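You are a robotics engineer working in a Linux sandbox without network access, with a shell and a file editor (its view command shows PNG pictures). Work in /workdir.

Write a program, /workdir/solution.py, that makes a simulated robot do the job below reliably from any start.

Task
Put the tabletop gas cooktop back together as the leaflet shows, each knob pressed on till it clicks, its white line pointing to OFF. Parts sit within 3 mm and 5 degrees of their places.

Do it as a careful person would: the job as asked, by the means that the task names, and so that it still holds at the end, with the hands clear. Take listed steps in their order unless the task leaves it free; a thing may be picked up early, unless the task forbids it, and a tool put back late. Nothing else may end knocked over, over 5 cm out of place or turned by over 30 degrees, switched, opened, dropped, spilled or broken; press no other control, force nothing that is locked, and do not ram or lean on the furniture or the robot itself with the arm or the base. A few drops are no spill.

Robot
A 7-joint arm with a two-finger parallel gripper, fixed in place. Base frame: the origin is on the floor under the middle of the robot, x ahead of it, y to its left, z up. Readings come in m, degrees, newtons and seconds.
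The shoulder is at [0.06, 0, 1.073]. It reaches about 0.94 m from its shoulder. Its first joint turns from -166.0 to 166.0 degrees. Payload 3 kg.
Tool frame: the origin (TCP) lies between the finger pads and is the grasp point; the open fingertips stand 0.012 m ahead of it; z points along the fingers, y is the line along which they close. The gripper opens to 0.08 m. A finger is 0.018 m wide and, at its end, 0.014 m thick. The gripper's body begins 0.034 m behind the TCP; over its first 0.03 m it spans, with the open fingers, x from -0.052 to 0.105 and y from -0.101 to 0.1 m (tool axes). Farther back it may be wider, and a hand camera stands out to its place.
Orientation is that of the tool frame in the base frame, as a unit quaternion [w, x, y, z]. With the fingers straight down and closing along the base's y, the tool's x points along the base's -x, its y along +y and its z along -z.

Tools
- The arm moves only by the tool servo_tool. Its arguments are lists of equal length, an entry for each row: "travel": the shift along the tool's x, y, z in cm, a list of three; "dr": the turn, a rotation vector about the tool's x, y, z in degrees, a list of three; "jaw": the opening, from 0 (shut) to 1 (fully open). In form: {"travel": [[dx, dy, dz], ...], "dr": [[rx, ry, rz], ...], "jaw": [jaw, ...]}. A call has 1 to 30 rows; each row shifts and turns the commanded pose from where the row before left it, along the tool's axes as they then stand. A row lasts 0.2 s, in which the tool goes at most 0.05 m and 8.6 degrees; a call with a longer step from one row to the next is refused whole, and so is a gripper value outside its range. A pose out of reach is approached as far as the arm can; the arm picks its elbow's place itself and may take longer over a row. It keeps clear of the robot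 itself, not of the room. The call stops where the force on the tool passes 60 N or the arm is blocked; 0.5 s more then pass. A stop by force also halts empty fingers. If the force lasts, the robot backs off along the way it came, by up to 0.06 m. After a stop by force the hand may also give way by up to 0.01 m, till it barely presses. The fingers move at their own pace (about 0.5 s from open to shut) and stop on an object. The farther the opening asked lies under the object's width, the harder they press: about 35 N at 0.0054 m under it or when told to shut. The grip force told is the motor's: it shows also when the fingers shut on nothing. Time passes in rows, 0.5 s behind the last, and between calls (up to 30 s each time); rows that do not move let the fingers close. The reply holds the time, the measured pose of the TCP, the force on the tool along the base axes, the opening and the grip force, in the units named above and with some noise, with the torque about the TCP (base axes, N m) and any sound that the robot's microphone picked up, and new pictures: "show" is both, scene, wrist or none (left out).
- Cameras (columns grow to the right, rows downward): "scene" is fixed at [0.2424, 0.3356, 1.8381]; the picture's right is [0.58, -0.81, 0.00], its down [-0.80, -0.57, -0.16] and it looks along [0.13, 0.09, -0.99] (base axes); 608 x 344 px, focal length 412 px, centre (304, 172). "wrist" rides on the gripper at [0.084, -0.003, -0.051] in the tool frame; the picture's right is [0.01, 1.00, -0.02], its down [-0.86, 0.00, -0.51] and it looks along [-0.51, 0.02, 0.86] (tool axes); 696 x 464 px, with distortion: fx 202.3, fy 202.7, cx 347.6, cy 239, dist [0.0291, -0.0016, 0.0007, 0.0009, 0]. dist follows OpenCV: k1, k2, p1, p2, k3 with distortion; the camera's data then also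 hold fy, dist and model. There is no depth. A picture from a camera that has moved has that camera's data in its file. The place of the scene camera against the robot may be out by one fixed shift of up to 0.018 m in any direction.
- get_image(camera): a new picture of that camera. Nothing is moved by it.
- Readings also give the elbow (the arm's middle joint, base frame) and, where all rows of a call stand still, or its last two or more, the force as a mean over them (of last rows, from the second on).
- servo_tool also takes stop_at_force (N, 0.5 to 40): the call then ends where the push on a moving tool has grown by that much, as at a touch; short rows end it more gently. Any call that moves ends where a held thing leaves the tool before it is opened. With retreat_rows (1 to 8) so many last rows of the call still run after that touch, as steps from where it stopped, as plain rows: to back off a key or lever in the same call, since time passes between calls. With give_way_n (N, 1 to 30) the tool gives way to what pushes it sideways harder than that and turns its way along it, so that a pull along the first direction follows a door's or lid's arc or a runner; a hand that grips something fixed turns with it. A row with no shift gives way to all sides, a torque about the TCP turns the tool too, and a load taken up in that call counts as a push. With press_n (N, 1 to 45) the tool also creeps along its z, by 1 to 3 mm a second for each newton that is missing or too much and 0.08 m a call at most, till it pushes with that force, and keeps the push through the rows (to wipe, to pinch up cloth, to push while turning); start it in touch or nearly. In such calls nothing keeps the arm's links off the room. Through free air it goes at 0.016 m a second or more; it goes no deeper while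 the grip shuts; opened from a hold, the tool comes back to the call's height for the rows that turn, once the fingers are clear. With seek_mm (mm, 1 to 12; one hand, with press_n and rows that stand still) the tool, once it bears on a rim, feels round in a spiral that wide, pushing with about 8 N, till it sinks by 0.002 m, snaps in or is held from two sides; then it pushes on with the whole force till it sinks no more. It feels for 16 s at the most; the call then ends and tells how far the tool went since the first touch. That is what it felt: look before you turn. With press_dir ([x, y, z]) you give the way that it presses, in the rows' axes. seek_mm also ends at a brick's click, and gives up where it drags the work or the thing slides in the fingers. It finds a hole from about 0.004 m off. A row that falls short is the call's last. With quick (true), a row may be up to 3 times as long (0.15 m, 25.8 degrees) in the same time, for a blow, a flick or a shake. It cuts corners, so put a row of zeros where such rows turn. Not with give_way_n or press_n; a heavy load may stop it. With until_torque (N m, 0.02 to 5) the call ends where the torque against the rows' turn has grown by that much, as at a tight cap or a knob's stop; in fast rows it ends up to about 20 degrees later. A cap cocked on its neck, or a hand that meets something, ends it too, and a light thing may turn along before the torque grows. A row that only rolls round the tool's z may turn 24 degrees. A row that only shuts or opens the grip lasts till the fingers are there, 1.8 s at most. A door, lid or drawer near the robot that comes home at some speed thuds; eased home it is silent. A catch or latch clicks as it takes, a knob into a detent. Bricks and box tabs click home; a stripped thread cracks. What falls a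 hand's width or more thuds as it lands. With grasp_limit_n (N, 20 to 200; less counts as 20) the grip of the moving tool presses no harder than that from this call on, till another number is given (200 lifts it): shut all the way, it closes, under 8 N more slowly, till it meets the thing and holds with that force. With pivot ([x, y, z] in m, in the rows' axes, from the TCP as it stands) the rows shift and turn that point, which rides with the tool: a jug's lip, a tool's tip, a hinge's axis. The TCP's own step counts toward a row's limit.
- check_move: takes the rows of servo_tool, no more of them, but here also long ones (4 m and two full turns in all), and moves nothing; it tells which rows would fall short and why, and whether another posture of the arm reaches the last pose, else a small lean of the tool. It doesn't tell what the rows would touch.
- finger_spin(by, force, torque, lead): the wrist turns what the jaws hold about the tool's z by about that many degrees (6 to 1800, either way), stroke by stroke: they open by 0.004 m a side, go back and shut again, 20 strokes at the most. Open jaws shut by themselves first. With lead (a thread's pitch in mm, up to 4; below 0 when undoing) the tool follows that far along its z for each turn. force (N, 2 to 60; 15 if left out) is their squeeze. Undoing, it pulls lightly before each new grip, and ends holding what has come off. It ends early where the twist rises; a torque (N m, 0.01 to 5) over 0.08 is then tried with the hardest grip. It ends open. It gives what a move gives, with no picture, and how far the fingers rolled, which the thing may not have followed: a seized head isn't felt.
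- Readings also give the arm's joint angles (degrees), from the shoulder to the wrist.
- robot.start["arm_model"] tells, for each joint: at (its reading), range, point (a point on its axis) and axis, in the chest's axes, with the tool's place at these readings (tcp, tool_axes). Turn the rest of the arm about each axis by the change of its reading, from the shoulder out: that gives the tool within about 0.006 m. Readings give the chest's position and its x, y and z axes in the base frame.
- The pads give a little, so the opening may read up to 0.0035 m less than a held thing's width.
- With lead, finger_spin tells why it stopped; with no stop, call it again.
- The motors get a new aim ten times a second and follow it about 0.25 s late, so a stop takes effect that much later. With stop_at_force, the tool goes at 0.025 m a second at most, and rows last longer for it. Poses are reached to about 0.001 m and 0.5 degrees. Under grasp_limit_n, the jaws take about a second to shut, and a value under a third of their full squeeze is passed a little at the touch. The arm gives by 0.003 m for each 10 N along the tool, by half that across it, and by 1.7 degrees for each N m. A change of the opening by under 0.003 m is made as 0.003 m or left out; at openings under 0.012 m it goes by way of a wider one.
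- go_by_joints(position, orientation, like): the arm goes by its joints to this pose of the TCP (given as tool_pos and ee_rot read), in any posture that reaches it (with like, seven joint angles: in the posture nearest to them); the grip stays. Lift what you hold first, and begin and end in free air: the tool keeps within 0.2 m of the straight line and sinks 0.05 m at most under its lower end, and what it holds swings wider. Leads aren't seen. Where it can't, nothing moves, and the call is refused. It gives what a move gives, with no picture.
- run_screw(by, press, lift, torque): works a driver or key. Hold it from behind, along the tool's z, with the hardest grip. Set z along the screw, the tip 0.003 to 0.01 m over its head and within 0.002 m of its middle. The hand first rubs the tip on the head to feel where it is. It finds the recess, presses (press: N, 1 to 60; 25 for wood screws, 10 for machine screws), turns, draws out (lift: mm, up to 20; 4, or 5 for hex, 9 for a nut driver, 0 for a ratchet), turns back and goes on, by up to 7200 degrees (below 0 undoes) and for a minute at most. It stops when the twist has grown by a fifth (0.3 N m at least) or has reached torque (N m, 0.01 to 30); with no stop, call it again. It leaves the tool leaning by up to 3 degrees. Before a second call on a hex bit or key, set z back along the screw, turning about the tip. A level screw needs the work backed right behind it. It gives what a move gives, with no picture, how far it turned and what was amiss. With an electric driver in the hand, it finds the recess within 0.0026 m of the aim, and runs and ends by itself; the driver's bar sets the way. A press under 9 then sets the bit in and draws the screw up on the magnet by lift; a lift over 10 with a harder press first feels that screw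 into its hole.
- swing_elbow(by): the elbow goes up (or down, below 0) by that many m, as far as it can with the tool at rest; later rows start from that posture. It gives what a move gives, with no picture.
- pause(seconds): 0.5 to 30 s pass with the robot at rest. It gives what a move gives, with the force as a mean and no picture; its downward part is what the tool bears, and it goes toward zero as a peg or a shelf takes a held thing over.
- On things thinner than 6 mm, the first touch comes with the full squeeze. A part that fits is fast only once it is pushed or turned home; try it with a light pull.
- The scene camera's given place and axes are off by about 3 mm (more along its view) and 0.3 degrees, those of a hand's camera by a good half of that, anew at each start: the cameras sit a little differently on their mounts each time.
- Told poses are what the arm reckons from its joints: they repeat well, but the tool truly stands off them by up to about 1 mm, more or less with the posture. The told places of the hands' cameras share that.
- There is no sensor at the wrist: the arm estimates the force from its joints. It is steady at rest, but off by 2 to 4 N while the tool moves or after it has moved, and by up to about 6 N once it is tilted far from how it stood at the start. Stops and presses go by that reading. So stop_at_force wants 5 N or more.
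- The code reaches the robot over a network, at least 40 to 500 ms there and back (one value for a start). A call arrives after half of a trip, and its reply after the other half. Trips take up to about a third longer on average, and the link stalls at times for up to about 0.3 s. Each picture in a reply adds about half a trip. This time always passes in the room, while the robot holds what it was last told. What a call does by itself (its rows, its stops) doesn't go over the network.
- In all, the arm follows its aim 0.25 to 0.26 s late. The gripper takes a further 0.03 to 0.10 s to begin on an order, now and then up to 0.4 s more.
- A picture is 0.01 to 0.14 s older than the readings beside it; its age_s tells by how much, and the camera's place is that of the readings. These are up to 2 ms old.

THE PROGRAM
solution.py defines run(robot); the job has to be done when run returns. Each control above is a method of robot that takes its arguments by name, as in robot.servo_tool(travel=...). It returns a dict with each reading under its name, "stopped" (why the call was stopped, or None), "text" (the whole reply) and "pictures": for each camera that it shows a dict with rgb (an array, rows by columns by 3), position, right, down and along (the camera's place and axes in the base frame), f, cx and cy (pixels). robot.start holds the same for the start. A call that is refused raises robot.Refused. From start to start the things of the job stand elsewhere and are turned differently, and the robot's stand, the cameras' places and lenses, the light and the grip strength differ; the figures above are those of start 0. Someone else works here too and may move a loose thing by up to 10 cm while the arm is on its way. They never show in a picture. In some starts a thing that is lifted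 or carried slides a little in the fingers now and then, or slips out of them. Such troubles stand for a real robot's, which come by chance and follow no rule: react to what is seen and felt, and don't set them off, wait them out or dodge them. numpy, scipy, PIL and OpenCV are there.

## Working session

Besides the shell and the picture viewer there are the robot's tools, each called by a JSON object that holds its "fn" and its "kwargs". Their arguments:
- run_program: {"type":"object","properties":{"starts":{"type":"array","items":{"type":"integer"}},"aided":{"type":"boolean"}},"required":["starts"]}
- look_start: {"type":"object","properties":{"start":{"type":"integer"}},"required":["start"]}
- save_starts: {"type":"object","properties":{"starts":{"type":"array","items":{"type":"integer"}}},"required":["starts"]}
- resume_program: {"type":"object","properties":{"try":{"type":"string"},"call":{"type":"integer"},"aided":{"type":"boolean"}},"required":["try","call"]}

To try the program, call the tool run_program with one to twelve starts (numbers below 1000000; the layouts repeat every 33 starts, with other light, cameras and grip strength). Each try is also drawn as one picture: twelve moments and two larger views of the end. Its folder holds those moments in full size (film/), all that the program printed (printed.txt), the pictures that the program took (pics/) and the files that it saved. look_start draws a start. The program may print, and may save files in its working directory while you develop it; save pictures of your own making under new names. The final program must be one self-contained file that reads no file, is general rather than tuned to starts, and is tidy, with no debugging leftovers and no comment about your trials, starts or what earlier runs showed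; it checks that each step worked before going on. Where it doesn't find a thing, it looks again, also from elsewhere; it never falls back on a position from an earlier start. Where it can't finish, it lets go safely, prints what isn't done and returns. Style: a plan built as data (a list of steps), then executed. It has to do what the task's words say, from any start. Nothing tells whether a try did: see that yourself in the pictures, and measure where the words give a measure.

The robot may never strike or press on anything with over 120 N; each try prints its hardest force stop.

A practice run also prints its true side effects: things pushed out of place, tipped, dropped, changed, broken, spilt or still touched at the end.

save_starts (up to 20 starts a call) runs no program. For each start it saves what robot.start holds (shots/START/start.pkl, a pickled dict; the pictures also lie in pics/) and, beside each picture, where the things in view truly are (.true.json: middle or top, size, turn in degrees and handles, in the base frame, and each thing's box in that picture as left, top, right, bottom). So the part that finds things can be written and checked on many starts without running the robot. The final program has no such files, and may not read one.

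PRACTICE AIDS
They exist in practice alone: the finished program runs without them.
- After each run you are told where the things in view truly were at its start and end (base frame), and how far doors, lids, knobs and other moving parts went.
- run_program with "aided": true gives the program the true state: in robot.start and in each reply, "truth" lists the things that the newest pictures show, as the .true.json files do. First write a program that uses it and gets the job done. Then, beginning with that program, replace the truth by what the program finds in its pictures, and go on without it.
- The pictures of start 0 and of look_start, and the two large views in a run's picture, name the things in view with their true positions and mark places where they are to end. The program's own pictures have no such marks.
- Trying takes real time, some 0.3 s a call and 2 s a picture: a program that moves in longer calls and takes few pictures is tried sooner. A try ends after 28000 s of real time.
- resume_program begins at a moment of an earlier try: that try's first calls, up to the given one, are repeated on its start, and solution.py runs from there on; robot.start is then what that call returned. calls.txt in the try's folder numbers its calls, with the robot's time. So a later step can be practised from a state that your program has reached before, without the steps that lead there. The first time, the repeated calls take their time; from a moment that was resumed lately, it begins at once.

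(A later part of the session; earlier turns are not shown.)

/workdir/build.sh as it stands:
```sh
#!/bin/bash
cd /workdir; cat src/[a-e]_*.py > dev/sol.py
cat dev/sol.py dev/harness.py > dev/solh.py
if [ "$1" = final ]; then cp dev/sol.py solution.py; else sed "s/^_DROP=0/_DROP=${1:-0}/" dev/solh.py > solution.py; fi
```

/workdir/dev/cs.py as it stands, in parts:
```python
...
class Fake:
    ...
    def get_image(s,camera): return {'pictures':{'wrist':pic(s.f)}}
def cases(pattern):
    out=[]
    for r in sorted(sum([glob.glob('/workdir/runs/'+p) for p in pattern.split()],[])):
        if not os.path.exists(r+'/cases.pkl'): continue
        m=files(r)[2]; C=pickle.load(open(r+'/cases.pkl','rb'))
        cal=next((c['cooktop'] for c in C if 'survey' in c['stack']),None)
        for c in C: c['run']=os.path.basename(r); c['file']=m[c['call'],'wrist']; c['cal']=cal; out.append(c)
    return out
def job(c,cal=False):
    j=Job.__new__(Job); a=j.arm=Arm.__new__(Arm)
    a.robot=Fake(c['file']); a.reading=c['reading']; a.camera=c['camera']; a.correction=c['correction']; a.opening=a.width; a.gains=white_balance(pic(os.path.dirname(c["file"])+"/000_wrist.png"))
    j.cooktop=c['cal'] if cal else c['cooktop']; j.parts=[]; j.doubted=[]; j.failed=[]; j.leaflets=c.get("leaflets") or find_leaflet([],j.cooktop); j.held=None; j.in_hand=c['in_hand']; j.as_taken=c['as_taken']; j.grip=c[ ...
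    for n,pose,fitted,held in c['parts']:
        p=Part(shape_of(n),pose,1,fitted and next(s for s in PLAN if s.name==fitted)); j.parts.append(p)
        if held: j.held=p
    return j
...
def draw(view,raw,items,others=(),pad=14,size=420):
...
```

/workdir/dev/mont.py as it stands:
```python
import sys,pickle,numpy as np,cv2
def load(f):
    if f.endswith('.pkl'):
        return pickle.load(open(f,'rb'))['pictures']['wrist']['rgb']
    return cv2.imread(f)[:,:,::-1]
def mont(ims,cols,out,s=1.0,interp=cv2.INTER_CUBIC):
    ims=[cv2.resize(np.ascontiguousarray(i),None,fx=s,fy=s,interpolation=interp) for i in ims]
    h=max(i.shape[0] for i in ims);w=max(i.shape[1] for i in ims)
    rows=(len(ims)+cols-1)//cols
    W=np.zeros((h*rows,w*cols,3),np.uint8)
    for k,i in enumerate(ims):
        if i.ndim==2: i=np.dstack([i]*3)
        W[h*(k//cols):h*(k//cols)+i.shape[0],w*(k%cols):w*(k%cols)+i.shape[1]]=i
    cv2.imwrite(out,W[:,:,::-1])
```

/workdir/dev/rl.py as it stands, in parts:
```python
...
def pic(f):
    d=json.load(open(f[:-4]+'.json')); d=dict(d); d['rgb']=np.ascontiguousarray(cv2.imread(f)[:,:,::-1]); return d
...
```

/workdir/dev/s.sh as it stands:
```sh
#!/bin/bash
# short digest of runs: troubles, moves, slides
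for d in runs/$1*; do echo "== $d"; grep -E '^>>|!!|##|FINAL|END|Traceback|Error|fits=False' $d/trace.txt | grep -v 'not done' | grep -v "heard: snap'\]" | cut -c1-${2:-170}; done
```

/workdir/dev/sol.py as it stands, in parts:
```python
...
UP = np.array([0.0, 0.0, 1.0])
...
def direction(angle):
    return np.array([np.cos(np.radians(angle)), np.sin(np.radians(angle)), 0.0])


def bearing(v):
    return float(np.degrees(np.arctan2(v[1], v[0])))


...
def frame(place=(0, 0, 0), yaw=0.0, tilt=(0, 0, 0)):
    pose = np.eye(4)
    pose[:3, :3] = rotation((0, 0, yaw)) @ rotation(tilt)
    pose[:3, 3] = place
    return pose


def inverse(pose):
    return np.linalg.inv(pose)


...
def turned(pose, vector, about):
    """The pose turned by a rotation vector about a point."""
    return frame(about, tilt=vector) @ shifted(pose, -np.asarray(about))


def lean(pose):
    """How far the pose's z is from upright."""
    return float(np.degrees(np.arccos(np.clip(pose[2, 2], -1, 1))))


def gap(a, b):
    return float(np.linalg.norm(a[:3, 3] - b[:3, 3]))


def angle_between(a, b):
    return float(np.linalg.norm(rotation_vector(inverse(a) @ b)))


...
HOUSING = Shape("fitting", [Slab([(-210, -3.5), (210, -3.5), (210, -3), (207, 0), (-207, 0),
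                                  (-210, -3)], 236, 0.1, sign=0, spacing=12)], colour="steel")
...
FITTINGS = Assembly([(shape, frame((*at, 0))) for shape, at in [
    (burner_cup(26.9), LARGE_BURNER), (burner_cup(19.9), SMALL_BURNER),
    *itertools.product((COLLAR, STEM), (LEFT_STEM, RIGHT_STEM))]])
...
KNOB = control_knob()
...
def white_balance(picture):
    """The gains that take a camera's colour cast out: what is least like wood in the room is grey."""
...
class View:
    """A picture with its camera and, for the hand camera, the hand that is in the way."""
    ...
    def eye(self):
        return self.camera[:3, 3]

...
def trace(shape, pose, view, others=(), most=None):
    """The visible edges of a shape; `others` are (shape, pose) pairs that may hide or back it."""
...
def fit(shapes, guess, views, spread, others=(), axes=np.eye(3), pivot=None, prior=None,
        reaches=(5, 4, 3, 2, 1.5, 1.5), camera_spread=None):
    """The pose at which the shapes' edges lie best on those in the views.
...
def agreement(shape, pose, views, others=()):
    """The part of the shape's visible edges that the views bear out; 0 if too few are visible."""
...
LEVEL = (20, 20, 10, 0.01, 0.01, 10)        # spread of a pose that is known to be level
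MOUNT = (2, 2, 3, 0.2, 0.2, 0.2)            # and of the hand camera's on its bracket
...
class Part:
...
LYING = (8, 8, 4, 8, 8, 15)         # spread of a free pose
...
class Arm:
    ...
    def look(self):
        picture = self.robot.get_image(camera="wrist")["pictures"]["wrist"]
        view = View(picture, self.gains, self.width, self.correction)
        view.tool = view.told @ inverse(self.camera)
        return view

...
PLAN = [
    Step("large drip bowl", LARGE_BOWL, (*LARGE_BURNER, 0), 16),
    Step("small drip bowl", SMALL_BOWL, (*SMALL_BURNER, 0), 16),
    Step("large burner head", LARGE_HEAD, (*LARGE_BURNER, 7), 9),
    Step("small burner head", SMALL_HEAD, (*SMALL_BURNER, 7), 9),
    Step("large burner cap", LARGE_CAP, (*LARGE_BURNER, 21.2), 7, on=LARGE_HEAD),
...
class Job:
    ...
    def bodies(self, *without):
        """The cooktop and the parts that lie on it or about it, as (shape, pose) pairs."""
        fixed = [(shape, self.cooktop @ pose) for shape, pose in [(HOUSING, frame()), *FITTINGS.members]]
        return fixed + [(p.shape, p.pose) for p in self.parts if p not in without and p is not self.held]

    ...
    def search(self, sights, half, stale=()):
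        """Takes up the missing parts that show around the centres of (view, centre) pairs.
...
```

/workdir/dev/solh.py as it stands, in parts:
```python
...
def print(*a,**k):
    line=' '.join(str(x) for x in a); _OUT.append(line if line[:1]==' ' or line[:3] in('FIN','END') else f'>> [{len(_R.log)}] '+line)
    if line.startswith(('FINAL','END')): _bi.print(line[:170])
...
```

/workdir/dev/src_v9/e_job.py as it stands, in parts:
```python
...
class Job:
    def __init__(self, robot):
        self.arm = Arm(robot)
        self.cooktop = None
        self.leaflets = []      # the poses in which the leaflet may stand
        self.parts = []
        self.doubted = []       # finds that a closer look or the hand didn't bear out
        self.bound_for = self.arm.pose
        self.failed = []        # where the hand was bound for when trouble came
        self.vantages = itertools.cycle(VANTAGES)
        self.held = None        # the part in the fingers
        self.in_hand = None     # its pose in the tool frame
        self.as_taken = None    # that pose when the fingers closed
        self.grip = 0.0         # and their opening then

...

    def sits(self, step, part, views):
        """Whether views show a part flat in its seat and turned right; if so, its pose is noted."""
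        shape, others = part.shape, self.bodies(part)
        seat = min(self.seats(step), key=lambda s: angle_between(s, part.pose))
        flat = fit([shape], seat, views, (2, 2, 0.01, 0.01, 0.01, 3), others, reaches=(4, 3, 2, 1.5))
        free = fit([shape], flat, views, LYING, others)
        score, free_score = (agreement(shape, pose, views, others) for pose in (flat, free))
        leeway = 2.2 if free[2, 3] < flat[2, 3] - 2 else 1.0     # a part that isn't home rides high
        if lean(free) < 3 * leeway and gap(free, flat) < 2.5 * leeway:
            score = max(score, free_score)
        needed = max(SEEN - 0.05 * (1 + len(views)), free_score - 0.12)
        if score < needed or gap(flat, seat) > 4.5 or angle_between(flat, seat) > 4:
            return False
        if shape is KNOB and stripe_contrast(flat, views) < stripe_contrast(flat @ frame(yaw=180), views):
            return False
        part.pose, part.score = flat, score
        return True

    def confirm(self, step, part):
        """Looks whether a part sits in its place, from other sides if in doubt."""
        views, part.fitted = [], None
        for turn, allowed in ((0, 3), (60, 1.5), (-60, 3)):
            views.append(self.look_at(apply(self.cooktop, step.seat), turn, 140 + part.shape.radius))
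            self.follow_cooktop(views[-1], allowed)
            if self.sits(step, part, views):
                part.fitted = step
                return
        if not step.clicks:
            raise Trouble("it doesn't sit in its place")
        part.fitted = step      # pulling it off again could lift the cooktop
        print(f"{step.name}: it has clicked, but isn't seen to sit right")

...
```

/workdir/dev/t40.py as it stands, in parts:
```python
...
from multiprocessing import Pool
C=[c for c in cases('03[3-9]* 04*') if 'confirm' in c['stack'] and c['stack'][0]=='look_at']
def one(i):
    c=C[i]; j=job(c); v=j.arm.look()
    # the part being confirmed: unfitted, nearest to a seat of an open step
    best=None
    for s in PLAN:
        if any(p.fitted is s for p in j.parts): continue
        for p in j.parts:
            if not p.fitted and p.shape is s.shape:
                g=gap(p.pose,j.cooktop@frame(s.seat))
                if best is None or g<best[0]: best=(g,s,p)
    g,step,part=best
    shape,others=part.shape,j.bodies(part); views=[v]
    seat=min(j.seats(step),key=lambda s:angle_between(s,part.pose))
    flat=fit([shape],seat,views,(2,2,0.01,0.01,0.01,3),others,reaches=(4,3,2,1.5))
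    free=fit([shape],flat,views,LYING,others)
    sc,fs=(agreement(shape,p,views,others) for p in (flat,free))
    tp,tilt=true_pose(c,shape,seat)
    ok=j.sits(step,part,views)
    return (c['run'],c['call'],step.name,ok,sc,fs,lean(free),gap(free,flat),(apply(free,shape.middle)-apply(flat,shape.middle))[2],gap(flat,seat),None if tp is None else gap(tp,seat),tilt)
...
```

View /workdir/runs/052_start32/film.png

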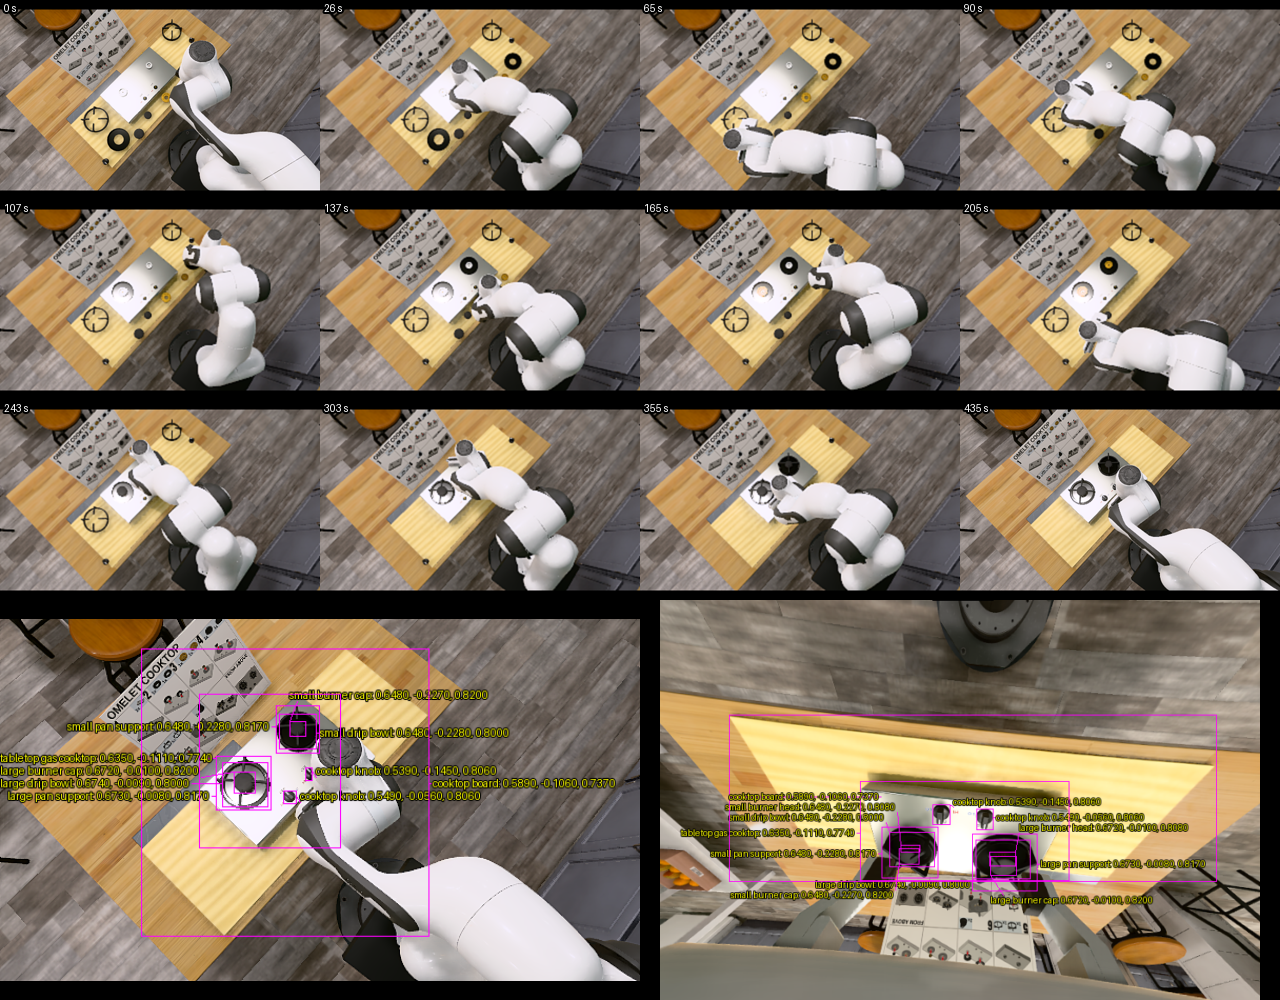

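```bash
cd /workdir && cp solution.py dev/final_v9.py && cat > solution.py <<'EOF'
def run(robot):
    s = robot.start
    print({k: s.get(k) for k in ("t", "tool_pos", "ee_rot", "contact_force", "width")})
    o = robot.get_image(camera="wrist")
    for t in o.get("truth") or []:
        if t["name"] in ("large pan support", "large drip bowl", "tabletop gas cooktop"):
            print(t["name"], t["centre"], t["yaw"], t["tilt"])
EOF
```

```text
(no output)
```

{"fn": "resume_program", "kwargs": {"try": "052_start32", "call": 183, "aided": true}}

```text
start 32: the program ran to its end; ended at 279 s after 1 calls; force stops 0; side effects: hob support large is still touched; picture: runs/053_start32/film.png
truly, at the start (base frame, m): large drip bowl middle [0.533, 0.217, 0.75], turned -96.0 degrees; large burner head middle [0.456, -0.14, 0.751], turned 175.0 degrees; large burner cap middle [0.458, 0.123, 0.749], turned -140.0 degrees; large pan support middle [0.71, 0.208, 0.767], turned -96.0 degrees; small drip bowl middle [0.459, -0.428, 0.75], turned 35.0 degrees; small burner head middle [0.441, -0.311, 0.751], turned 174.0 degrees; small burner cap middle [0.482, 0.009, 0.749], turned -8.0 degrees; small pan support middle [0.686, -0.518, 0.767], turned -99.0 degrees; cooktop knob middle [0.515, 0.355, 0.754], turned 90.0 degrees; cooktop knob middle [0.547, -0.545, 0.754], turned -70.0 degrees; tabletop gas cooktop middle [0.635, -0.111, 0.774], turned -96.0 degrees; cooktop board middle [0.589, -0.106, 0.737], turned -96.0 degrees
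truly, at the end (base frame, m): large drip bowl middle [0.671, -0.009, 0.8], turned -117.0 degrees; large burner head middle [0.672, -0.01, 0.808], turned 173.0 degrees; large burner cap middle [0.672, -0.009, 0.82], turned 171.0 degrees; large pan support middle [0.672, -0.01, 0.817], turned -97.0 degrees; small drip bowl middle [0.647, -0.227, 0.8], turned 60.0 degrees; small burner cap middle [0.648, -0.227, 0.82], turned -92.0 degrees; small pan support middle [0.686, -0.518, 0.767], turned -99.0 degrees; cooktop knob middle [0.515, 0.355, 0.754], turned 90.0 degrees; cooktop knob middle [0.547, -0.545, 0.754], turned -70.0 degrees; tabletop gas cooktop middle [0.635, -0.11, 0.774], turned -96.0 degrees; cooktop board middle [0.589, -0.106, 0.737], turned -96.0 degrees; cooktop leaflet middle [0.937, -0.121, 0.866], turned -92.0 degrees
{'t': 278.2, 'tool_pos': [0.7002, 0.0131, 0.8429], 'ee_rot': [0.004, -0.327, 0.945, -0.011], 'contact_force': [-0.1, -1.6, 0.8], 'width': 0.0066}
large drip bowl [0.671, -0.009, 0.8] -117.0 0
large pan support [0.672, -0.01, 0.817] -97.0 0
tabletop gas cooktop [0.635, -0.11, 0.774] -96.0 0
```

{"fn": "resume_program", "kwargs": {"try": "052_start32", "call": 187, "aided": true}}

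```text
start 32: the program ran to its end; ended at 284 s after 1 calls; force stops 0; side effects: none; picture: runs/054_start32/film.png
truly, at the start (base frame, m): large drip bowl middle [0.533, 0.217, 0.75], turned -96.0 degrees; large burner head middle [0.456, -0.14, 0.751], turned 175.0 degrees; large burner cap middle [0.458, 0.123, 0.749], turned -140.0 degrees; large pan support middle [0.71, 0.208, 0.767], turned -96.0 degrees; small drip bowl middle [0.459, -0.428, 0.75], turned 35.0 degrees; small burner head middle [0.441, -0.311, 0.751], turned 174.0 degrees; small burner cap middle [0.482, 0.009, 0.749], turned -8.0 degrees; small pan support middle [0.686, -0.518, 0.767], turned -99.0 degrees; cooktop knob middle [0.515, 0.355, 0.754], turned 90.0 degrees; cooktop knob middle [0.547, -0.545, 0.754], turned -70.0 degrees; tabletop gas cooktop middle [0.635, -0.111, 0.774], turned -96.0 degrees; cooktop board middle [0.589, -0.106, 0.737], turned -96.0 degrees
truly, at the end (base frame, m): large drip bowl middle [0.674, -0.009, 0.8], turned -118.0 degrees; large burner head middle [0.672, -0.01, 0.808], turned 173.0 degrees; large burner cap middle [0.672, -0.009, 0.82], turned 171.0 degrees; large pan support middle [0.673, -0.008, 0.817], turned -102.0 degrees; small drip bowl middle [0.648, -0.227, 0.8], turned 60.0 degrees; small burner head middle [0.648, -0.227, 0.808], turned 169.0 degrees; small burner cap middle [0.648, -0.227, 0.82], turned -92.0 degrees; small pan support middle [0.686, -0.518, 0.767], turned -99.0 degrees; cooktop knob middle [0.515, 0.355, 0.754], turned 90.0 degrees; cooktop knob middle [0.547, -0.545, 0.754], turned -70.0 degrees; tabletop gas cooktop middle [0.635, -0.111, 0.774], turned -96.0 degrees;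 cooktop board middle [0.589, -0.106, 0.737], turned -96.0 degrees; cooktop leaflet middle [0.937, -0.121, 0.866], turned -92.0 degrees
{'t': 283.8, 'tool_pos': [0.6762, -0.0089, 0.9287], 'ee_rot': [-0.003, 0.01, 1.0, -0.002], 'contact_force': [1.7, -0.4, -0.3], 'width': 0.0801}
large drip bowl [0.674, -0.009, 0.8] -118.0 0
large pan support [0.673, -0.008, 0.817] -102.0 0
tabletop gas cooktop [0.635, -0.111, 0.774] -96.0 0
```

```bash
cd /workdir && cp dev/final_v9.py solution.py && cat dev/rl.py | head -40; cd dev && cat > t42.py <<'EOF'
from cs import *
r='/workdir/runs/052_start32'
F=sorted(glob.glob(r+'/pics/*_wrist.png'))
calls=[0]+[int(l.split()[0]) for l in open(r+'/calls.txt') if 'get_image' in l][1:]
m=dict(zip(calls,F)); print(len(calls),len(F))
g=white_balance(pic(F[0]))
told=View(pic(m[188])).told
tool=frame((676.2,-8.9,928.7)); tool[:3,:3]=Rotation.from_quat([0.01,1,-0.002,-0.003]).as_matrix()
cam=inverse(tool)@told
def view(call,corr=np.eye(4)):
    v=View(pic(m[call]),g,80,corr); v.tool=v.told@inverse(cam); return v
views=[view(c) for c in (5,7,9,11)]
ct=frame((635,-111,791),-96)@frame((0,-3.4,0))
ct=fit([FITTINGS,HOUSING],ct,views,LEVEL,reaches=(7,6,5,4,3,2),camera_spread=MOUNT)
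corr=inverse(views[0].told)@views[0].camera
print(ct[:3,3],bearing(ct[:,0]))
j=Job.__new__(Job); j.cooktop=ct; j.held=None
j.parts=[Part(s.shape,ct@frame(s.seat),1,s) for s in PLAN[:7]]
part=j.parts[6]; step=PLAN[6]
if __name__=='__main__':
  ims=[]
  for call in (188,287):
    v=view(call,corr); views=[v]; shape,others=part.shape,j.bodies(part); seat=ct@frame(step.seat)
    flat=fit([shape],seat,views,(2,2,0.01,0.01,0.01,3),others,reaches=(4,3,2,1.5))
    free=fit([shape],flat,views,LYING,others)
    for p in flat,free: print(call,(inverse(seat)@p)[:3,3],bearing((inverse(seat)@p)[:,0]),lean(p),agreement(shape,p,views,others))
    for yaw in range(-12,13,3):
        p=fit([shape],seat@frame(yaw=yaw),views,(2,2,0.01,0.01,0.01,3),others,reaches=(4,3,2,1.5)); print('  ',yaw,(inverse(seat)@p)[:3,3],round(bearing((inverse(seat)@p)[:,0]),1),round(agreement(shape,p,views,others),2))
    ims.append(draw(v,pic(m[call])['rgb'],[(shape,flat,(0,255,0))],others,size=520))
  cv2.imwrite('/tmp/a.png',np.hstack(ims)[...,::-1])
EOF
python t42.py
```

```text
"""load a run's log with its pictures"""
import pickle,glob,json,os,numpy as np,cv2,sys
sys.path.insert(0,'/workdir/dev')
from mont import mont
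def rdir(r):
    return r if os.path.isdir(r) else sorted(glob.glob(f'/workdir/runs/{r}*'))[-1]
def pic(f):
    d=json.load(open(f[:-4]+'.json')); d=dict(d); d['rgb']=np.ascontiguousarray(cv2.imread(f)[:,:,::-1]); return d
def files(r):
    r=rdir(r); start,log=pickle.load(open(r+'/log.pkl','rb')); m={}
    for cam in('wrist','scene'):
        fs=sorted(glob.glob(f'{r}/pics/*_{cam}.png'),key=lambda f:int(os.path.basename(f).split('_')[0]))
        m[0,cam]=fs[0] if fs else None
        idx=[i+1 for i,l in enumerate(log) if l[0]=='get_image' and l[1]['camera']==cam]
        for i,f in zip(idx,fs[1:]): m[i,cam]=f
    return start,log,m
def im(r,n,cam='wrist'):
    m=files(r)[2]; k=max(i for i,c in m if c==cam and i<=n); a=cv2.imread(m[k,cam])[:,:,::-1]
    return a[::-1,::-1] if cam=='wrist' else a
76 76
[ 630.45 -110.1   790.57] -96.44082632548617
188 [-1.67  0.82  0.  ] -0.6576185747367349 0.004656571243234085 0.6121482676127891
188 [-1.66  0.62  0.46] -5.677851632041742 0.14100923469924556 0.9565994505127823
   -12 [-1.6   0.59  0.  ] -8.5 0.62
   -9 [-1.68  0.79  0.  ] -5.7 0.96
   -6 [-1.7   0.79  0.  ] -5.7 0.96
   -3 [-1.67  0.81  0.  ] -5.6 0.96
   0 [-1.67  0.82  0.  ] -0.7 0.61
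   3 [-1.65  0.99  0.  ] 2.2 0.59
   6 [-1.69  0.89  0.  ] 3.3 0.56
   9 [-1.68  0.87  0.  ] 10.4 0.52
   12 [-1.72  0.75  0.  ] 12.3 0.51
287 [-1.74  1.15  0.  ] 1.9191100022946195 0.004577354511234971 0.5908038268576529
287 [-1.55  1.25  0.21] 1.3516642830884438 0.5629558465588645 0.599523905724373
   -12 [-1.72  0.73  0.  ] -9.0 0.61
   -9 [-1.72  0.97  0.  ] -5.7 0.97
   -6 [-1.72  0.97  0.  ] -5.7 0.97
   -3 [-1.7   0.98  0.  ] -5.7 0.97
   0 [-1.74  1.15  0.  ] 1.9 0.59
   3 [-1.71  1.1   0.  ] 1.9 0.59
   6 [-1.75  1.2   0.  ] 5.0 0.53
   9 [-1.78  1.25  0.  ] 9.1 0.49
   12 [-1.77  1.12  0.  ] 11.5 0.48
```

View /tmp/a.png

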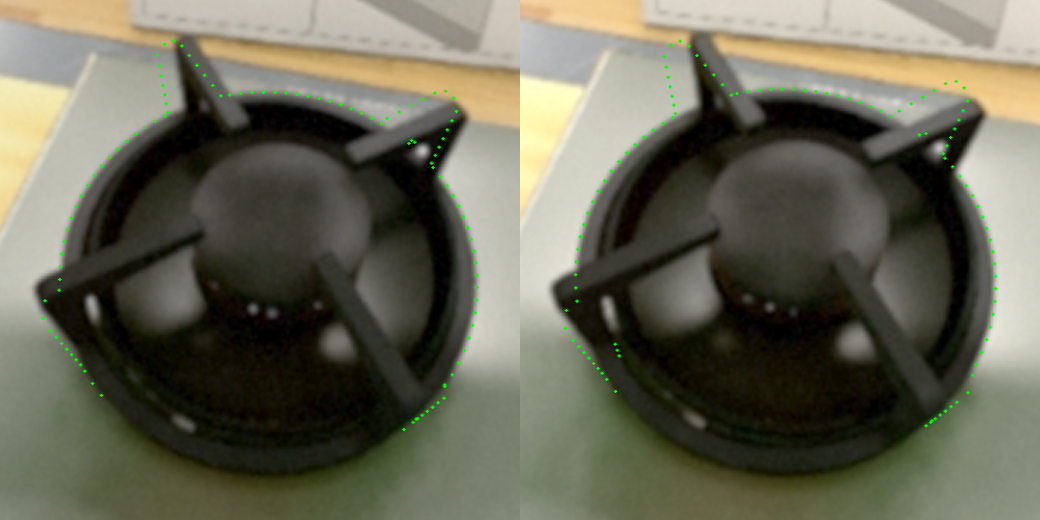

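```bash
cd /workdir && python - <<'EOF'
import pickle,numpy as np
R=pickle.load(open('/tmp/r40.pkl','rb'))
for n in dict.fromkeys(r[2] for r in R):
    g=np.array([r[9] for r in R if r[2]==n and r[3]]); s=np.array([r[4] for r in R if r[2]==n and r[3]])
    print(f'{n:20s}',len(g),'gap',np.percentile(g,[50,90,97,100]).round(1),'score',np.percentile(s,[0,3,10,50]).round(2))
for r in R:
    if r[3] and r[9]>2.1: print(r[0],r[1],r[2],'%.2f %.1f'%(r[4],r[9]),r[10] and round(r[10],1))
EOF
grep -h FINAL runs/04[3-9]*/trace.txt runs/050*/trace.txt | awk '{for(i=3;i<=12;i++){split($i,a,"/"); if(a[1]+0>=2.3) print NR,i-2,$i}}' | tr '\n' ';'
```

```text
large drip bowl      61 gap [0.7 1.3 1.6 2.1] score [0.69 0.72 0.85 0.95]
small drip bowl      61 gap [0.7 1.5 1.9 2.4] score [0.71 0.76 0.87 0.95]
large burner head    59 gap [0.7 1.4 1.7 2. ] score [0.66 0.69 0.71 0.78]
small burner head    58 gap [0.7 1.1 1.3 2.6] score [0.59 0.67 0.7  0.76]
large burner cap     70 gap [0.8 1.4 1.7 2. ] score [0.55 0.63 0.68 0.77]
small burner cap     60 gap [0.6 1.1 1.3 1.5] score [0.63 0.71 0.74 0.8 ]
large pan support    109 gap [0.8 2.  2.7 3.1] score [0.85 0.87 0.88 0.94]
small pan support    108 gap [0.8 1.5 2.2 3.1] score [0.83 0.86 0.87 0.93]
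left knob            55 gap [0.3 0.8 1.4 1.7] score [0.7  0.77 0.8  0.86]
right knob           53 gap [0.5 1.  1.3 1.3] score [0.83 0.85 0.87 0.9 ]
043_start166 275 large pan support 0.95 2.6 2.0
046_start281 73 small drip bowl 0.94 2.4 2.9
046_start281 384 large pan support 0.94 2.4 2.6
047_start331 266 large pan support 0.91 2.7 2.1
047_start331 381 large pan support 0.90 3.1 2.1
047_start341 232 large pan support 0.88 2.5 2.2
047_start341 271 small pan support 0.98 2.7 3.6
047_start341 381 large pan support 0.87 2.8 2.2
047_start341 383 small pan support 0.98 3.1 3.6
048_start401 181 large pan support 0.96 2.2 2.1
048_start401 275 large pan support 0.94 2.7 2.1
048_start410 118 small burner head 0.86 2.6 1.1
048_start410 213 small pan support 0.92 2.2 2.6
048_start410 278 small pan support 0.91 2.4 2.6
049_start438 43 large drip bowl 0.84 2.1 1.2
5 2 3.0/-1;5 9 2.8/-0/y-0;11 4 2.6/-1;11 8 3.1/-1/y-0;12 4 208.0/-47/t90;12 5 276.5/-72;12 6 212.9/-72;12 7 220.8/-52/y-0;12 8 220.0/-52/y-33;12 9 392.3/-54/y153;12 10 428.4/-58/t15/y-88;14 7 2.8/-0/y-0;14 10 89.0/-1/y-0;16 7 111.0/-15/t33/y32;16 8 231.4/-50/y19;16 9 377.2/-53/y-46;16 10 398.4/-53/y-52;17 3 194.8/-44/t53;17 4 199.4/-57;17 5 228.1/-71;17 6 278.9/-71;17 7 218.9/-50/y0;17 8 225.1/-50/y11;17 9 373.6/-52/y87;17 10 421.9/-52/y-136;19 7 2.6/-1/y0;20 10 89.9/-2/y-0;23 4 53.0/12/t59;23 5 243.4/-72;23 6 229.4/-72;23 7 220.7/-51/y0;23 8 273.4/-51/y-8;23 9 327.1/-53/y128;23 10 239.1/-53/y128;24 5 2.5/-0;25 2 2.7/-1;25 8 3.5/-1/y0;26 8 199.4/-25/t112/y-7;26 9 387.6/-54/y-137;26 10 386.0/-54/y178;29 7 142.7/-22/t26/y20;29 8 231.2/-51/y19;29 9 377.0/-53/y-46;29 10 398.5/-53/y-52;39 8 2.6/-0/y0;44 4 2.4/0;50 9 2.3/-1/y-0;50 10 2.4/-1/y1;
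```

```bash
cd /workdir && python - <<'EOF'
# how often does a part move between the last held reading and the look after release?
import pickle,glob,re,numpy as np
n=0
for r in sorted(glob.glob('runs/04[3-9]*')+glob.glob('runs/050*')):
    try: st,log=pickle.load(open(r+'/log.pkl','rb'))
    except Exception: continue
    for m in re.finditer(r'\[(\d+)\] release',open(r+'/trace.txt').read()):
        i=int(m[1]); a,b,c=(log[k][2] for k in (i-1,i,i+1))
        if not a.get('truth') or 'tool_pos' not in a: continue
        n+=1; out=[]
        for t in a['truth']:
            if t['name']=='cooktop knob' and np.linalg.norm(np.subtract(t['centre'],a['tool_pos']))>0.03: continue
            for tag,x,y in (('open',a,b),('rise',b,c)):
                def get(o):
                    T=[u for u in o.get('truth') or [] if u['name']==t['name']]
                    return min(T,key=lambda u:np.linalg.norm(np.subtract(u['centre'],t['centre'])),default=None)
                p,q=get(x),get(y)
                if p and q:
                    d=np.subtract(q['centre'],p['centre'])*1000; dy=(q['yaw']-p['yaw']+180)%360-180
                    if p['tilt']<4 and (np.hypot(*d[:2])>2.3 or abs(dy)>2.5): out.append((tag,t['name'],d.round().tolist(),dy))
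        if out: print(r[5:],i,a['contact_force'],a['width'],b['width'],out)
print(n)
EOF
```

```text
043_start105 90 [1.1, -0.7, 0.2] 0.0568 0.0637 [('open', 'large burner head', [-2.0, -3.0, -1.0], 0.0)]
045_start182 129 [-0.1, -0.8, 0.2] 0.0573 0.0643 [('open', 'large burner head', [0.0, 1.0, -1.0], 4.0)]
046_start281 62 [-0.2, -0.2, 1.8] 0.0035 0.0104 [('open', 'small drip bowl', [-2.0, -2.0, 1.0], 0.0)]
049_start442 122 [-0.2, 1.1, 1.2] 0.0432 0.0502 [('open', 'small burner head', [2.0, 0.0, 0.0], -6.0)]
050_start442 84 [0.8, 1.6, -0.4] 0.0567 0.0637 [('open', 'large drip bowl', [-6.0, -2.0, 0.0], 1.0), ('open', 'large burner head', [-3.0, -1.0, 0.0], 1.0), ('open', 'tabletop gas cooktop', [-3.0, -1.0, 0.0], 0.0)]
671
```

```bash
cd /workdir && python - <<'EOF'
p='src/e_job.py'; s=open(p).read()
def sub(a,b):
    global s
    assert s.count(a)==1,a; s=s.replace(a,b)
sub("""    def sits(self, step, part, views):
""","""    def sits(self, step, part, views, tolerance):
""")
sub("""        flat = fit([shape], seat, views, (2, 2, 0.01, 0.01, 0.01, 3), others, reaches=(4, 3, 2, 1.5))
""","""        starts = [seat @ frame(yaw=yaw) for yaw in (range(-40, 46, 5) if shape.period else [0])]
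        flat = max((fit([shape], start, views, (2, 2, 0.01, 0.01, 0.01, 3), others, reaches=(4, 3, 2, 1.5))
                    for start in starts), key=lambda pose: agreement(shape, pose, views, others))
""")
sub("gap(flat, seat) > 4.5 or angle_between(flat, seat) > 4:","gap(flat, seat) > tolerance or angle_between(flat, seat) > 3.5:")
sub("""        views, part.fitted = [], None
""","""        views, part.fitted = [], None
        tolerance = min(2.3 + 0.8 * self.checked.count(step), 4.5)  # later, the view's error is allowed for
        self.checked.append(step)
""")
sub("self.sits(step, part, views):","self.sits(step, part, views, tolerance):")
sub("""        self.bound_for = self.arm.pose
""","""        self.checked = []       # the steps, once for each time that their outcome was looked at
        self.bound_for = self.arm.pose
""")
open(p,'w').write(s)
EOF
./build.sh; sed -i 's/j.doubted=\[\];/j.doubted=[]; j.checked=[];/' dev/cs.py; cd dev; sed -i 's/ok=j.sits(step,part,views)/ok=j.sits(step,part,views,2.3)/; s/03\[3-9\]\* 04\*/03[3-9]* 04* 050*/' t40.py; OMP_NUM_THREADS=1 python t40.py; python - <<'EOF'
from t42 import *
import time
for c in (188,287):
    t=time.time(); print(j.sits(step,part,[view(c,corr)],4.5),time.time()-t)
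EOF
```

```text
840
043_start105 102 large burner head False 0.33 0.76 0.34 2.66 0.37 1.00 3.92 0.00
043_start166 275 large pan support False 0.95 0.97 0.25 0.49 0.49 2.61 2.00 0.00
043_start237 69 small drip bowl True 1.00 0.99 0.62 0.16 -0.16 1.00 3.15 0.00
045_start276 348 small pan support True 0.97 0.97 0.33 0.24 0.20 1.04 3.28 0.00
046_start281 73 small drip bowl False 0.94 0.94 0.67 0.29 0.13 2.36 2.89 0.00
046_start281 384 large pan support False 0.94 0.95 0.15 0.85 0.79 2.44 2.65 0.00
047_start331 266 large pan support False 0.91 0.97 0.28 0.79 0.72 2.66 2.14 0.00
047_start331 381 large pan support False 0.90 0.95 0.24 0.65 0.60 3.08 2.14 0.00
047_start341 232 large pan support False 0.88 0.90 0.11 0.54 0.53 2.48 2.22 0.00
047_start341 271 small pan support False 0.98 0.97 0.05 0.19 0.18 2.73 3.63 0.00
047_start341 381 large pan support False 0.87 0.91 0.15 0.55 0.54 2.84 2.22 0.00
047_start341 383 small pan support False 0.98 0.98 0.02 0.42 0.39 3.14 3.63 0.00
048_start401 275 large pan support False 0.94 0.95 0.06 0.27 0.26 2.68 2.14 0.00
048_start410 118 small burner head False 0.86 0.87 0.30 1.05 0.90 2.58 1.12 0.00
048_start410 278 small pan support False 0.91 0.92 0.13 0.40 0.34 2.40 2.63 0.00
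049_start442 149 large burner cap False 0.70 0.85 4.17 5.98 -4.61 1.87 0.63 0.00
049_start442 153 large burner cap False 0.74 0.89 4.99 3.54 -2.65 0.76 0.63 0.00
050_start442 89 large burner head False 0.73 0.73 0.21 0.20 -0.18 3.95 3.67 0.00
76 76
[ 630.45 -110.1   790.57] -96.44082632548617
False 0.3950612545013428
False 0.3921520709991455
```

```bash
cd /workdir && cat >> dev/harness.py <<'EOF'
_RESEAT=0
if _RESEAT:
    _aim=Job.aim; _sits=Job.sits; _turn={}
    def _aim2(self,step,seat,view):
        g=_aim(self,step,seat,view)
        if step.shape.kind=='support' and step not in self.checked:
            a=_turn.setdefault(step.name,_R.rng.choice([-1,1])*_R.rng.choice([5,7,12])); g=g@frame(yaw=a); print('      !!TURN',a)
        return g
    def _sits2(self,step,part,views,tol):
        return _sits(self,step,part,views,0 if tol<2.4 and step.shape.kind in('bowl','head','cap') else tol)
    Job.aim=_aim2; Job.sits=_sits2
EOF
sed -i 's|sed "s/^_DROP=0/_DROP=${1:-0}/"|sed "s/^_DROP=0/_DROP=${1:-0}/; s/^_RESEAT=0/_RESEAT=${2:-0}/"|' build.sh; ./build.sh 0 1; grep -n "^_RESEAT\|^_DROP" solution.py
```

```text
1849:_DROP=0
1970:_RESEAT=1
```

{"fn": "run_program", "kwargs": {"starts": [32,56,59,62], "aided": true}}

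```text
start 32: the program ran to its end; ended at 735 s after 505 calls; force stops 0; side effects: none; picture: runs/055_start32/film.png
truly, at the start (base frame, m): large drip bowl middle [0.533, 0.217, 0.75], turned -96.0 degrees; large burner head middle [0.456, -0.14, 0.751], turned 175.0 degrees; large burner cap middle [0.458, 0.123, 0.749], turned -140.0 degrees; large pan support middle [0.71, 0.208, 0.767], turned -96.0 degrees; small drip bowl middle [0.459, -0.428, 0.75], turned 35.0 degrees; small burner head middle [0.441, -0.311, 0.751], turned 174.0 degrees; small burner cap middle [0.482, 0.009, 0.749], turned -8.0 degrees; small pan support middle [0.686, -0.518, 0.767], turned -99.0 degrees; cooktop knob middle [0.515, 0.355, 0.754], turned 90.0 degrees; cooktop knob middle [0.547, -0.545, 0.754], turned -70.0 degrees; tabletop gas cooktop middle [0.635, -0.111, 0.774], turned -96.0 degrees; cooktop board middle [0.589, -0.106, 0.737], turned -96.0 degrees
truly, at the end (base frame, m): large drip bowl middle [0.67, -0.009, 0.8], turned -118.0 degrees; large burner head middle [0.67, -0.008, 0.808], turned -103.0 degrees; large burner cap middle [0.67, -0.008, 0.82], turned -128.0 degrees; large pan support middle [0.67, -0.01, 0.817], turned -6.0 degrees; small drip bowl middle [0.648, -0.228, 0.8], turned 60.0 degrees; small burner head middle [0.646, -0.228, 0.808], turned 158.0 degrees; small burner cap middle [0.647, -0.228, 0.82], turned -35.0 degrees; small pan support middle [0.647, -0.228, 0.817], turned -96.0 degrees; cooktop knob middle [0.546, -0.057, 0.806], turned -96.0 degrees; cooktop knob middle [0.537, -0.146, 0.806], turned -95.0 degrees; tabletop gas cooktop middle [0.633, -0.111, 0.774], turned -96.0 degrees;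 cooktop board middle [0.589, -0.106, 0.737], turned -96.0 degrees
FINAL OK 1.4/0 1.3/-0 1.5/0 0.8/0 1.5/0 0.5/0 1.9/0/y-0 0.5/0/y-0 0.8/-0/y-0 0.7/-0/y1 clicks 2
END cpu 76 calls 505 t 735 fmax 46

start 56: the program ran to its end; ended at 677 s after 477 calls; force stops 0; side effects: none; picture: runs/055_start56/film.png
truly, at the start (base frame, m): large drip bowl middle [0.437, 0.407, 0.755], turned -78.0 degrees; large burner head middle [0.408, 0.268, 0.756], turned -152.0 degrees; large burner cap middle [0.482, 0.044, 0.753], turned 137.0 degrees; large pan support middle [0.609, 0.453, 0.772], turned -78.0 degrees; small drip bowl middle [0.537, -0.196, 0.755], turned 4.0 degrees; small burner head middle [0.477, -0.053, 0.756], turned 128.0 degrees; small burner cap middle [0.444, 0.189, 0.753], turned 91.0 degrees; small pan support middle [0.768, -0.278, 0.772], turned -30.0 degrees; cooktop knob middle [0.46, 0.519, 0.759], turned 52.0 degrees; cooktop knob middle [0.752, -0.105, 0.759], turned 32.0 degrees; tabletop gas cooktop middle [0.637, 0.127, 0.779], turned -78.0 degrees; cooktop board middle [0.592, 0.117, 0.742], turned -78.0 degrees
truly, at the end (base frame, m): large drip bowl middle [0.641, 0.235, 0.805], turned -109.0 degrees; large burner head middle [0.641, 0.235, 0.813], turned -96.0 degrees; large burner cap middle [0.641, 0.235, 0.824], turned 146.0 degrees; large pan support middle [0.642, 0.236, 0.822], turned -78.0 degrees; small drip bowl middle [0.686, 0.02, 0.805], turned 31.0 degrees; small burner head middle [0.686, 0.02, 0.813], turned 153.0 degrees; small burner cap middle [0.686, 0.02, 0.824], turned 103.0 degrees; small pan support middle [0.686, 0.02, 0.822], turned -168.0 degrees; cooktop knob middle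 [0.556, 0.064, 0.811], turned -79.0 degrees; cooktop knob middle [0.538, 0.152, 0.811], turned -78.0 degrees; tabletop gas cooktop middle [0.637, 0.127, 0.779], turned -78.0 degrees; cooktop board middle [0.592, 0.118, 0.742], turned -78.0 degrees
FINAL OK 0.4/-0 0.3/-0 0.4/-0 0.3/-0 0.4/-1 0.3/-1 1.1/-0/y0 0.3/-0/y0 0.5/-1/y0 0.4/-1/y-1 clicks 2
END cpu 54 calls 477 t 676 fmax 37

start 59: the program ran to its end; ended at 603 s after 478 calls; force stops 0; side effects: none; picture: runs/055_start59/film.png
truly, at the start (base frame, m): large drip bowl middle [0.37, 0.596, 0.76], turned -56.0 degrees; large burner head middle [0.549, 0.253, 0.761], turned 98.0 degrees; large burner cap middle [0.386, 0.436, 0.758], turned 152.0 degrees; large pan support middle [0.511, 0.704, 0.777], turned -56.0 degrees; small drip bowl middle [0.729, 0.0, 0.76], turned -161.0 degrees; small burner head middle [0.476, 0.393, 0.761], turned 179.0 degrees; small burner cap middle [0.604, 0.18, 0.758], turned 44.0 degrees; small pan support middle [0.928, 0.181, 0.777], turned 177.0 degrees; cooktop knob middle [0.326, 0.741, 0.761], turned 165.0 degrees; cooktop knob middle [0.742, 0.089, 0.764], turned 56.0 degrees; cooktop board middle [0.624, 0.388, 0.747], turned -56.0 degrees; tabletop gas cooktop middle [0.662, 0.414, 0.784], turned -56.0 degrees
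truly, at the end (base frame, m): large drip bowl middle [0.624, 0.515, 0.81], turned -84.0 degrees; large burner head middle [0.625, 0.515, 0.818], turned -91.0 degrees; large burner cap middle [0.624, 0.515, 0.829], turned -174.0 degrees; large pan support middle [0.625, 0.515, 0.827], turned -56.0 degrees; small drip bowl middle [0.748, 0.334, 0.81], turned -142.0 degrees; small burner head middle [0.749, 0.334, 0.818], turned -171.0 degrees; small burner cap middle [0.749, 0.334, 0.829], turned 38.0 degrees; small pan support middle [0.748, 0.334, 0.827], turned 124.0 degrees; cooktop knob middle [0.612, 0.325, 0.816], turned -55.0 degrees; cooktop knob middle [0.561, 0.399, 0.816], turned -56.0 degrees; tabletop gas cooktop middle [0.662, 0.414, 0.784], turned -56.0 degrees; cooktop board middle [0.624, 0.388, 0.747], turned -56.0 degrees
FINAL OK 0.8/-1 0.4/-1 1.0/-1 0.6/-1 0.8/-1 0.6/-1 1.0/-1/y-0 0.4/-1/y-0 0.6/-1/y-0 0.6/-1/y1 clicks 2
END cpu 54 calls 478 t 603 fmax 16

start 62: the program ran to its end; ended at 633 s after 480 calls; force stops 0; side effects: none; picture: runs/055_start62/film.png
truly, at the start (base frame, m): large drip bowl middle [0.633, 0.293, 0.764], turned -92.0 degrees; large burner head middle [0.567, -0.081, 0.765], turned 35.0 degrees; large burner cap middle [0.569, 0.166, 0.763], turned 159.0 degrees; large pan support middle [0.81, 0.297, 0.781], turned -92.0 degrees; small drip bowl middle [0.586, -0.461, 0.764], turned -99.0 degrees; small burner head middle [0.585, 0.01, 0.765], turned 28.0 degrees; small burner cap middle [0.594, -0.155, 0.763], turned -104.0 degrees; small pan support middle [0.849, -0.357, 0.781], turned 51.0 degrees; cooktop knob middle [0.698, 0.398, 0.768], turned -89.0 degrees; cooktop knob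 middle [0.717, -0.444, 0.768], turned -167.0 degrees; cooktop board middle [0.714, -0.025, 0.751], turned -92.0 degrees
truly, at the end (base frame, m): large drip bowl middle [0.79, 0.077, 0.814], turned -106.0 degrees; large burner head middle [0.789, 0.077, 0.822], turned 115.0 degrees; large burner cap middle [0.789, 0.077, 0.834], turned 175.0 degrees; large pan support middle [0.789, 0.078, 0.831], turned -2.0 degrees; small drip bowl middle [0.782, -0.142, 0.814], turned -71.0 degrees; small burner head middle [0.782, -0.142, 0.822], turned 14.0 degrees; small burner cap middle [0.782, -0.142, 0.834], turned -116.0 degrees; small pan support middle [0.782, -0.143, 0.831], turned -2.0 degrees; cooktop knob middle [0.669, 0.021, 0.82], turned -92.0 degrees; cooktop knob middle [0.666, -0.068, 0.82], turned -92.0 degrees; tabletop gas cooktop middle [0.76, -0.027, 0.788], turned -92.0 degrees; cooktop board middle [0.714, -0.025, 0.751], turned -92.0 degrees; cooktop leaflet middle [1.045, 0.024, 0.88], turned -87.0 degrees
FINAL OK 0.4/-1 0.6/-1 0.8/-1 0.6/-1 0.8/-0 0.6/-0 1.0/-1/y-0 0.5/-1/y-0 0.9/-1/y-0 0.9/-1/y-0 clicks 2
END cpu 51 calls 480 t 633 fmax 26
```

```bash
cd /workdir && dev/s.sh 055 180 | grep -v SLIDE
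```

```text
== runs/055_start32
>> [48] large drip bowl: it doesn't sit in its place
      [73] !!MOVED small drip bowl [0.459, -0.428, 0.75] 0 -> [0.49, -0.433, 0.75] 0
      [74] !!MOVED small drip bowl [0.49, -0.433, 0.75] 0 -> [0.54, -0.442, 0.75] 0
>> [75] small drip bowl: it has been moved
>> [107] small drip bowl: it doesn't sit in its place
  [161 t=258 cpu=0.2] seen_cooktop 4 views [-0.7 -0.4] yaw 0.19 !!FOLLOWED
>> [163] large burner head: it doesn't sit in its place
>> [213] small burner head: it doesn't sit in its place
>> [261] large burner cap: it doesn't sit in its place
>> [309] small burner cap: it doesn't sit in its place
      !!TURN 7
>> [358] large pan support: it doesn't sit in its place
      !!TURN 5
>> [408] small pan support: it doesn't sit in its place
FINAL OK 1.4/0 1.3/-0 1.5/0 0.8/0 1.5/0 0.5/0 1.9/0/y-0 0.5/0/y-0 0.8/-0/y-0 0.7/-0/y1 clicks 2
END cpu 76 calls 505 t 735 fmax 46
== runs/055_start56
>> [47] large drip bowl: it doesn't sit in its place
>> [96] small drip bowl: it doesn't sit in its place
>> [145] large burner head: it doesn't sit in its place
>> [194] small burner head: it doesn't sit in its place
>> [241] large burner cap: it doesn't sit in its place
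>> [288] small burner cap: it doesn't sit in its place
      !!TURN 7
>> [335] large pan support: it doesn't sit in its place
      !!TURN -12
>> [384] small pan support: it doesn't sit in its place
FINAL OK 0.4/-0 0.3/-0 0.4/-0 0.3/-0 0.4/-1 0.3/-1 1.1/-0/y0 0.3/-0/y0 0.5/-1/y0 0.4/-1/y-1 clicks 2
END cpu 54 calls 477 t 676 fmax 37
== runs/055_start59
>> [48] large drip bowl: it doesn't sit in its place
>> [98] small drip bowl: it doesn't sit in its place
>> [148] large burner head: it doesn't sit in its place
>> [196] small burner head: it doesn't sit in its place
>> [244] large burner cap: it doesn't sit in its place
>> [291] small burner cap: it doesn't sit in its place
      !!TURN -7
>> [337] large pan support: it doesn't sit in its place
      !!TURN -7
>> [387] small pan support: it doesn't sit in its place
FINAL OK 0.8/-1 0.4/-1 1.0/-1 0.6/-1 0.8/-1 0.6/-1 1.0/-1/y-0 0.4/-1/y-0 0.6/-1/y-0 0.6/-1/y1 clicks 2
END cpu 54 calls 478 t 603 fmax 16
== runs/055_start62
>> [48] large drip bowl: it doesn't sit in its place
>> [98] small drip bowl: it doesn't sit in its place
>> [147] large burner head: it doesn't sit in its place
>> [196] small burner head: it doesn't sit in its place
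>> [244] large burner cap: it doesn't sit in its place
>> [291] small burner cap: it doesn't sit in its place
      !!TURN 12
>> [339] large pan support: it doesn't sit in its place
      !!TURN 5
>> [388] small pan support: it doesn't sit in its place
FINAL OK 0.4/-1 0.6/-1 0.8/-1 0.6/-1 0.8/-0 0.6/-0 1.0/-1/y-0 0.5/-1/y-0 0.9/-1/y-0 0.9/-1/y-0 clicks 2
END cpu 51 calls 480 t 633 fmax 26
```

```bash
cd /workdir && ./build.sh && grep -h "seen_cooktop 1 views" runs/04[89]*/trace.txt runs/05[05]*/trace.txt | python -c "
import sys,re,numpy as np
g=[]
for l in sys.stdin:
    m=re.search(r'views \[(.*)\] yaw (\S+)',l); x=np.array(m[1].split(),float); g.append(max(np.hypot(*x),2.5*abs(float(m[2]))))
g=np.array(g); print(len(g),[(t,int((g>t).sum())) for t in (0.1,1,1.5,2,2.5,3)])"
cd dev && cat > t43.py <<'EOF'
"""does sits reject a part that is really off? (the seat is moved instead of the part)"""
from cs import *
from multiprocessing import Pool
import collections
C=[c for c in cases('048* 050*') if 'confirm' in c['stack'] and c['stack'][0]=='look_at'][::2]
def one(i):
    c=C[i]; rng=np.random.default_rng(i); j=job(c); v=j.arm.look(); best=None
    for s in PLAN:
        if any(p.fitted is s for p in j.parts): continue
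        for p in j.parts:
            if not p.fitted and p.shape is s.shape:
                g=gap(p.pose,j.cooktop@frame(s.seat))
                if best is None or g<best[0]: best=(g,s,p)
    g,step,part=best
    if not j.sits(step,part,[v],4.5): return []
    true=part.pose; out=[]; sh=part.shape; d=direction(rng.uniform(0,360)); sg=rng.choice([-1,1])
    def cocked(a): return turned(frame(),np.cross(d,UP)*a,-d*sh.radius*0.9+UP*(5 if sh.kind in('cap','head') else 0))
    tests={'side3.5':frame(d*3.5),'side6':frame(d*6),'side10':frame(d*10),'up4':frame(UP*4),'up7':frame(UP*7),'cock6':cocked(6),'cock10':cocked(10)}
    if sh.period: tests.update(yaw5=frame(yaw=5*sg),yaw12=frame(yaw=12*sg),yaw45=frame(yaw=45*sg))
    if sh is KNOB: tests.update(yaw90=frame(yaw=90*sg),yaw180=frame(yaw=180))
    for k,e in tests.items():
        seat=true@inverse(e); j.seats=lambda s:[seat]; part.pose=seat
        S.lean=lambda p:lean(inverse(seat)@p)
        out.append((sh.kind,k,j.sits(step,part,[v],2.3)))
    S.lean=lean
    return out
if __name__=='__main__':
    with Pool() as p: R=sum(p.map(one,range(len(C))),[])
    T=collections.defaultdict(lambda:collections.defaultdict(list))
    for a,b,c in R: T[a][b].append(c)
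    for a in T: print(a,' '.join(f'{b}:{sum(x)}/{len(x)}' for b,x in T[a].items()))
EOF
OMP_NUM_THREADS=1 python t43.py
```

```text
584 [(0.1, 224), (1, 61), (1.5, 18), (2, 8), (2.5, 2), (3, 1)]
bowl side3.5:0/24 side6:0/24 side10:0/24 up4:0/24 up7:0/24 cock6:0/24 cock10:0/24
head side3.5:3/24 side6:0/24 side10:0/24 up4:0/24 up7:0/24 cock6:8/24 cock10:0/24
cap side3.5:2/25 side6:0/25 side10:0/25 up4:0/25 up7:2/25 cock6:18/25 cock10:6/25
support side3.5:0/48 side6:0/48 side10:0/48 up4:0/48 up7:5/48 cock6:4/48 cock10:0/48 yaw5:0/48 yaw12:0/48 yaw45:0/48
knob side3.5:0/24 side6:0/24 side10:0/24 up4:0/24 up7:0/24 cock6:2/24 cock10:0/24 yaw5:0/24 yaw12:0/24 yaw45:0/24 yaw90:0/24 yaw180:0/24
```

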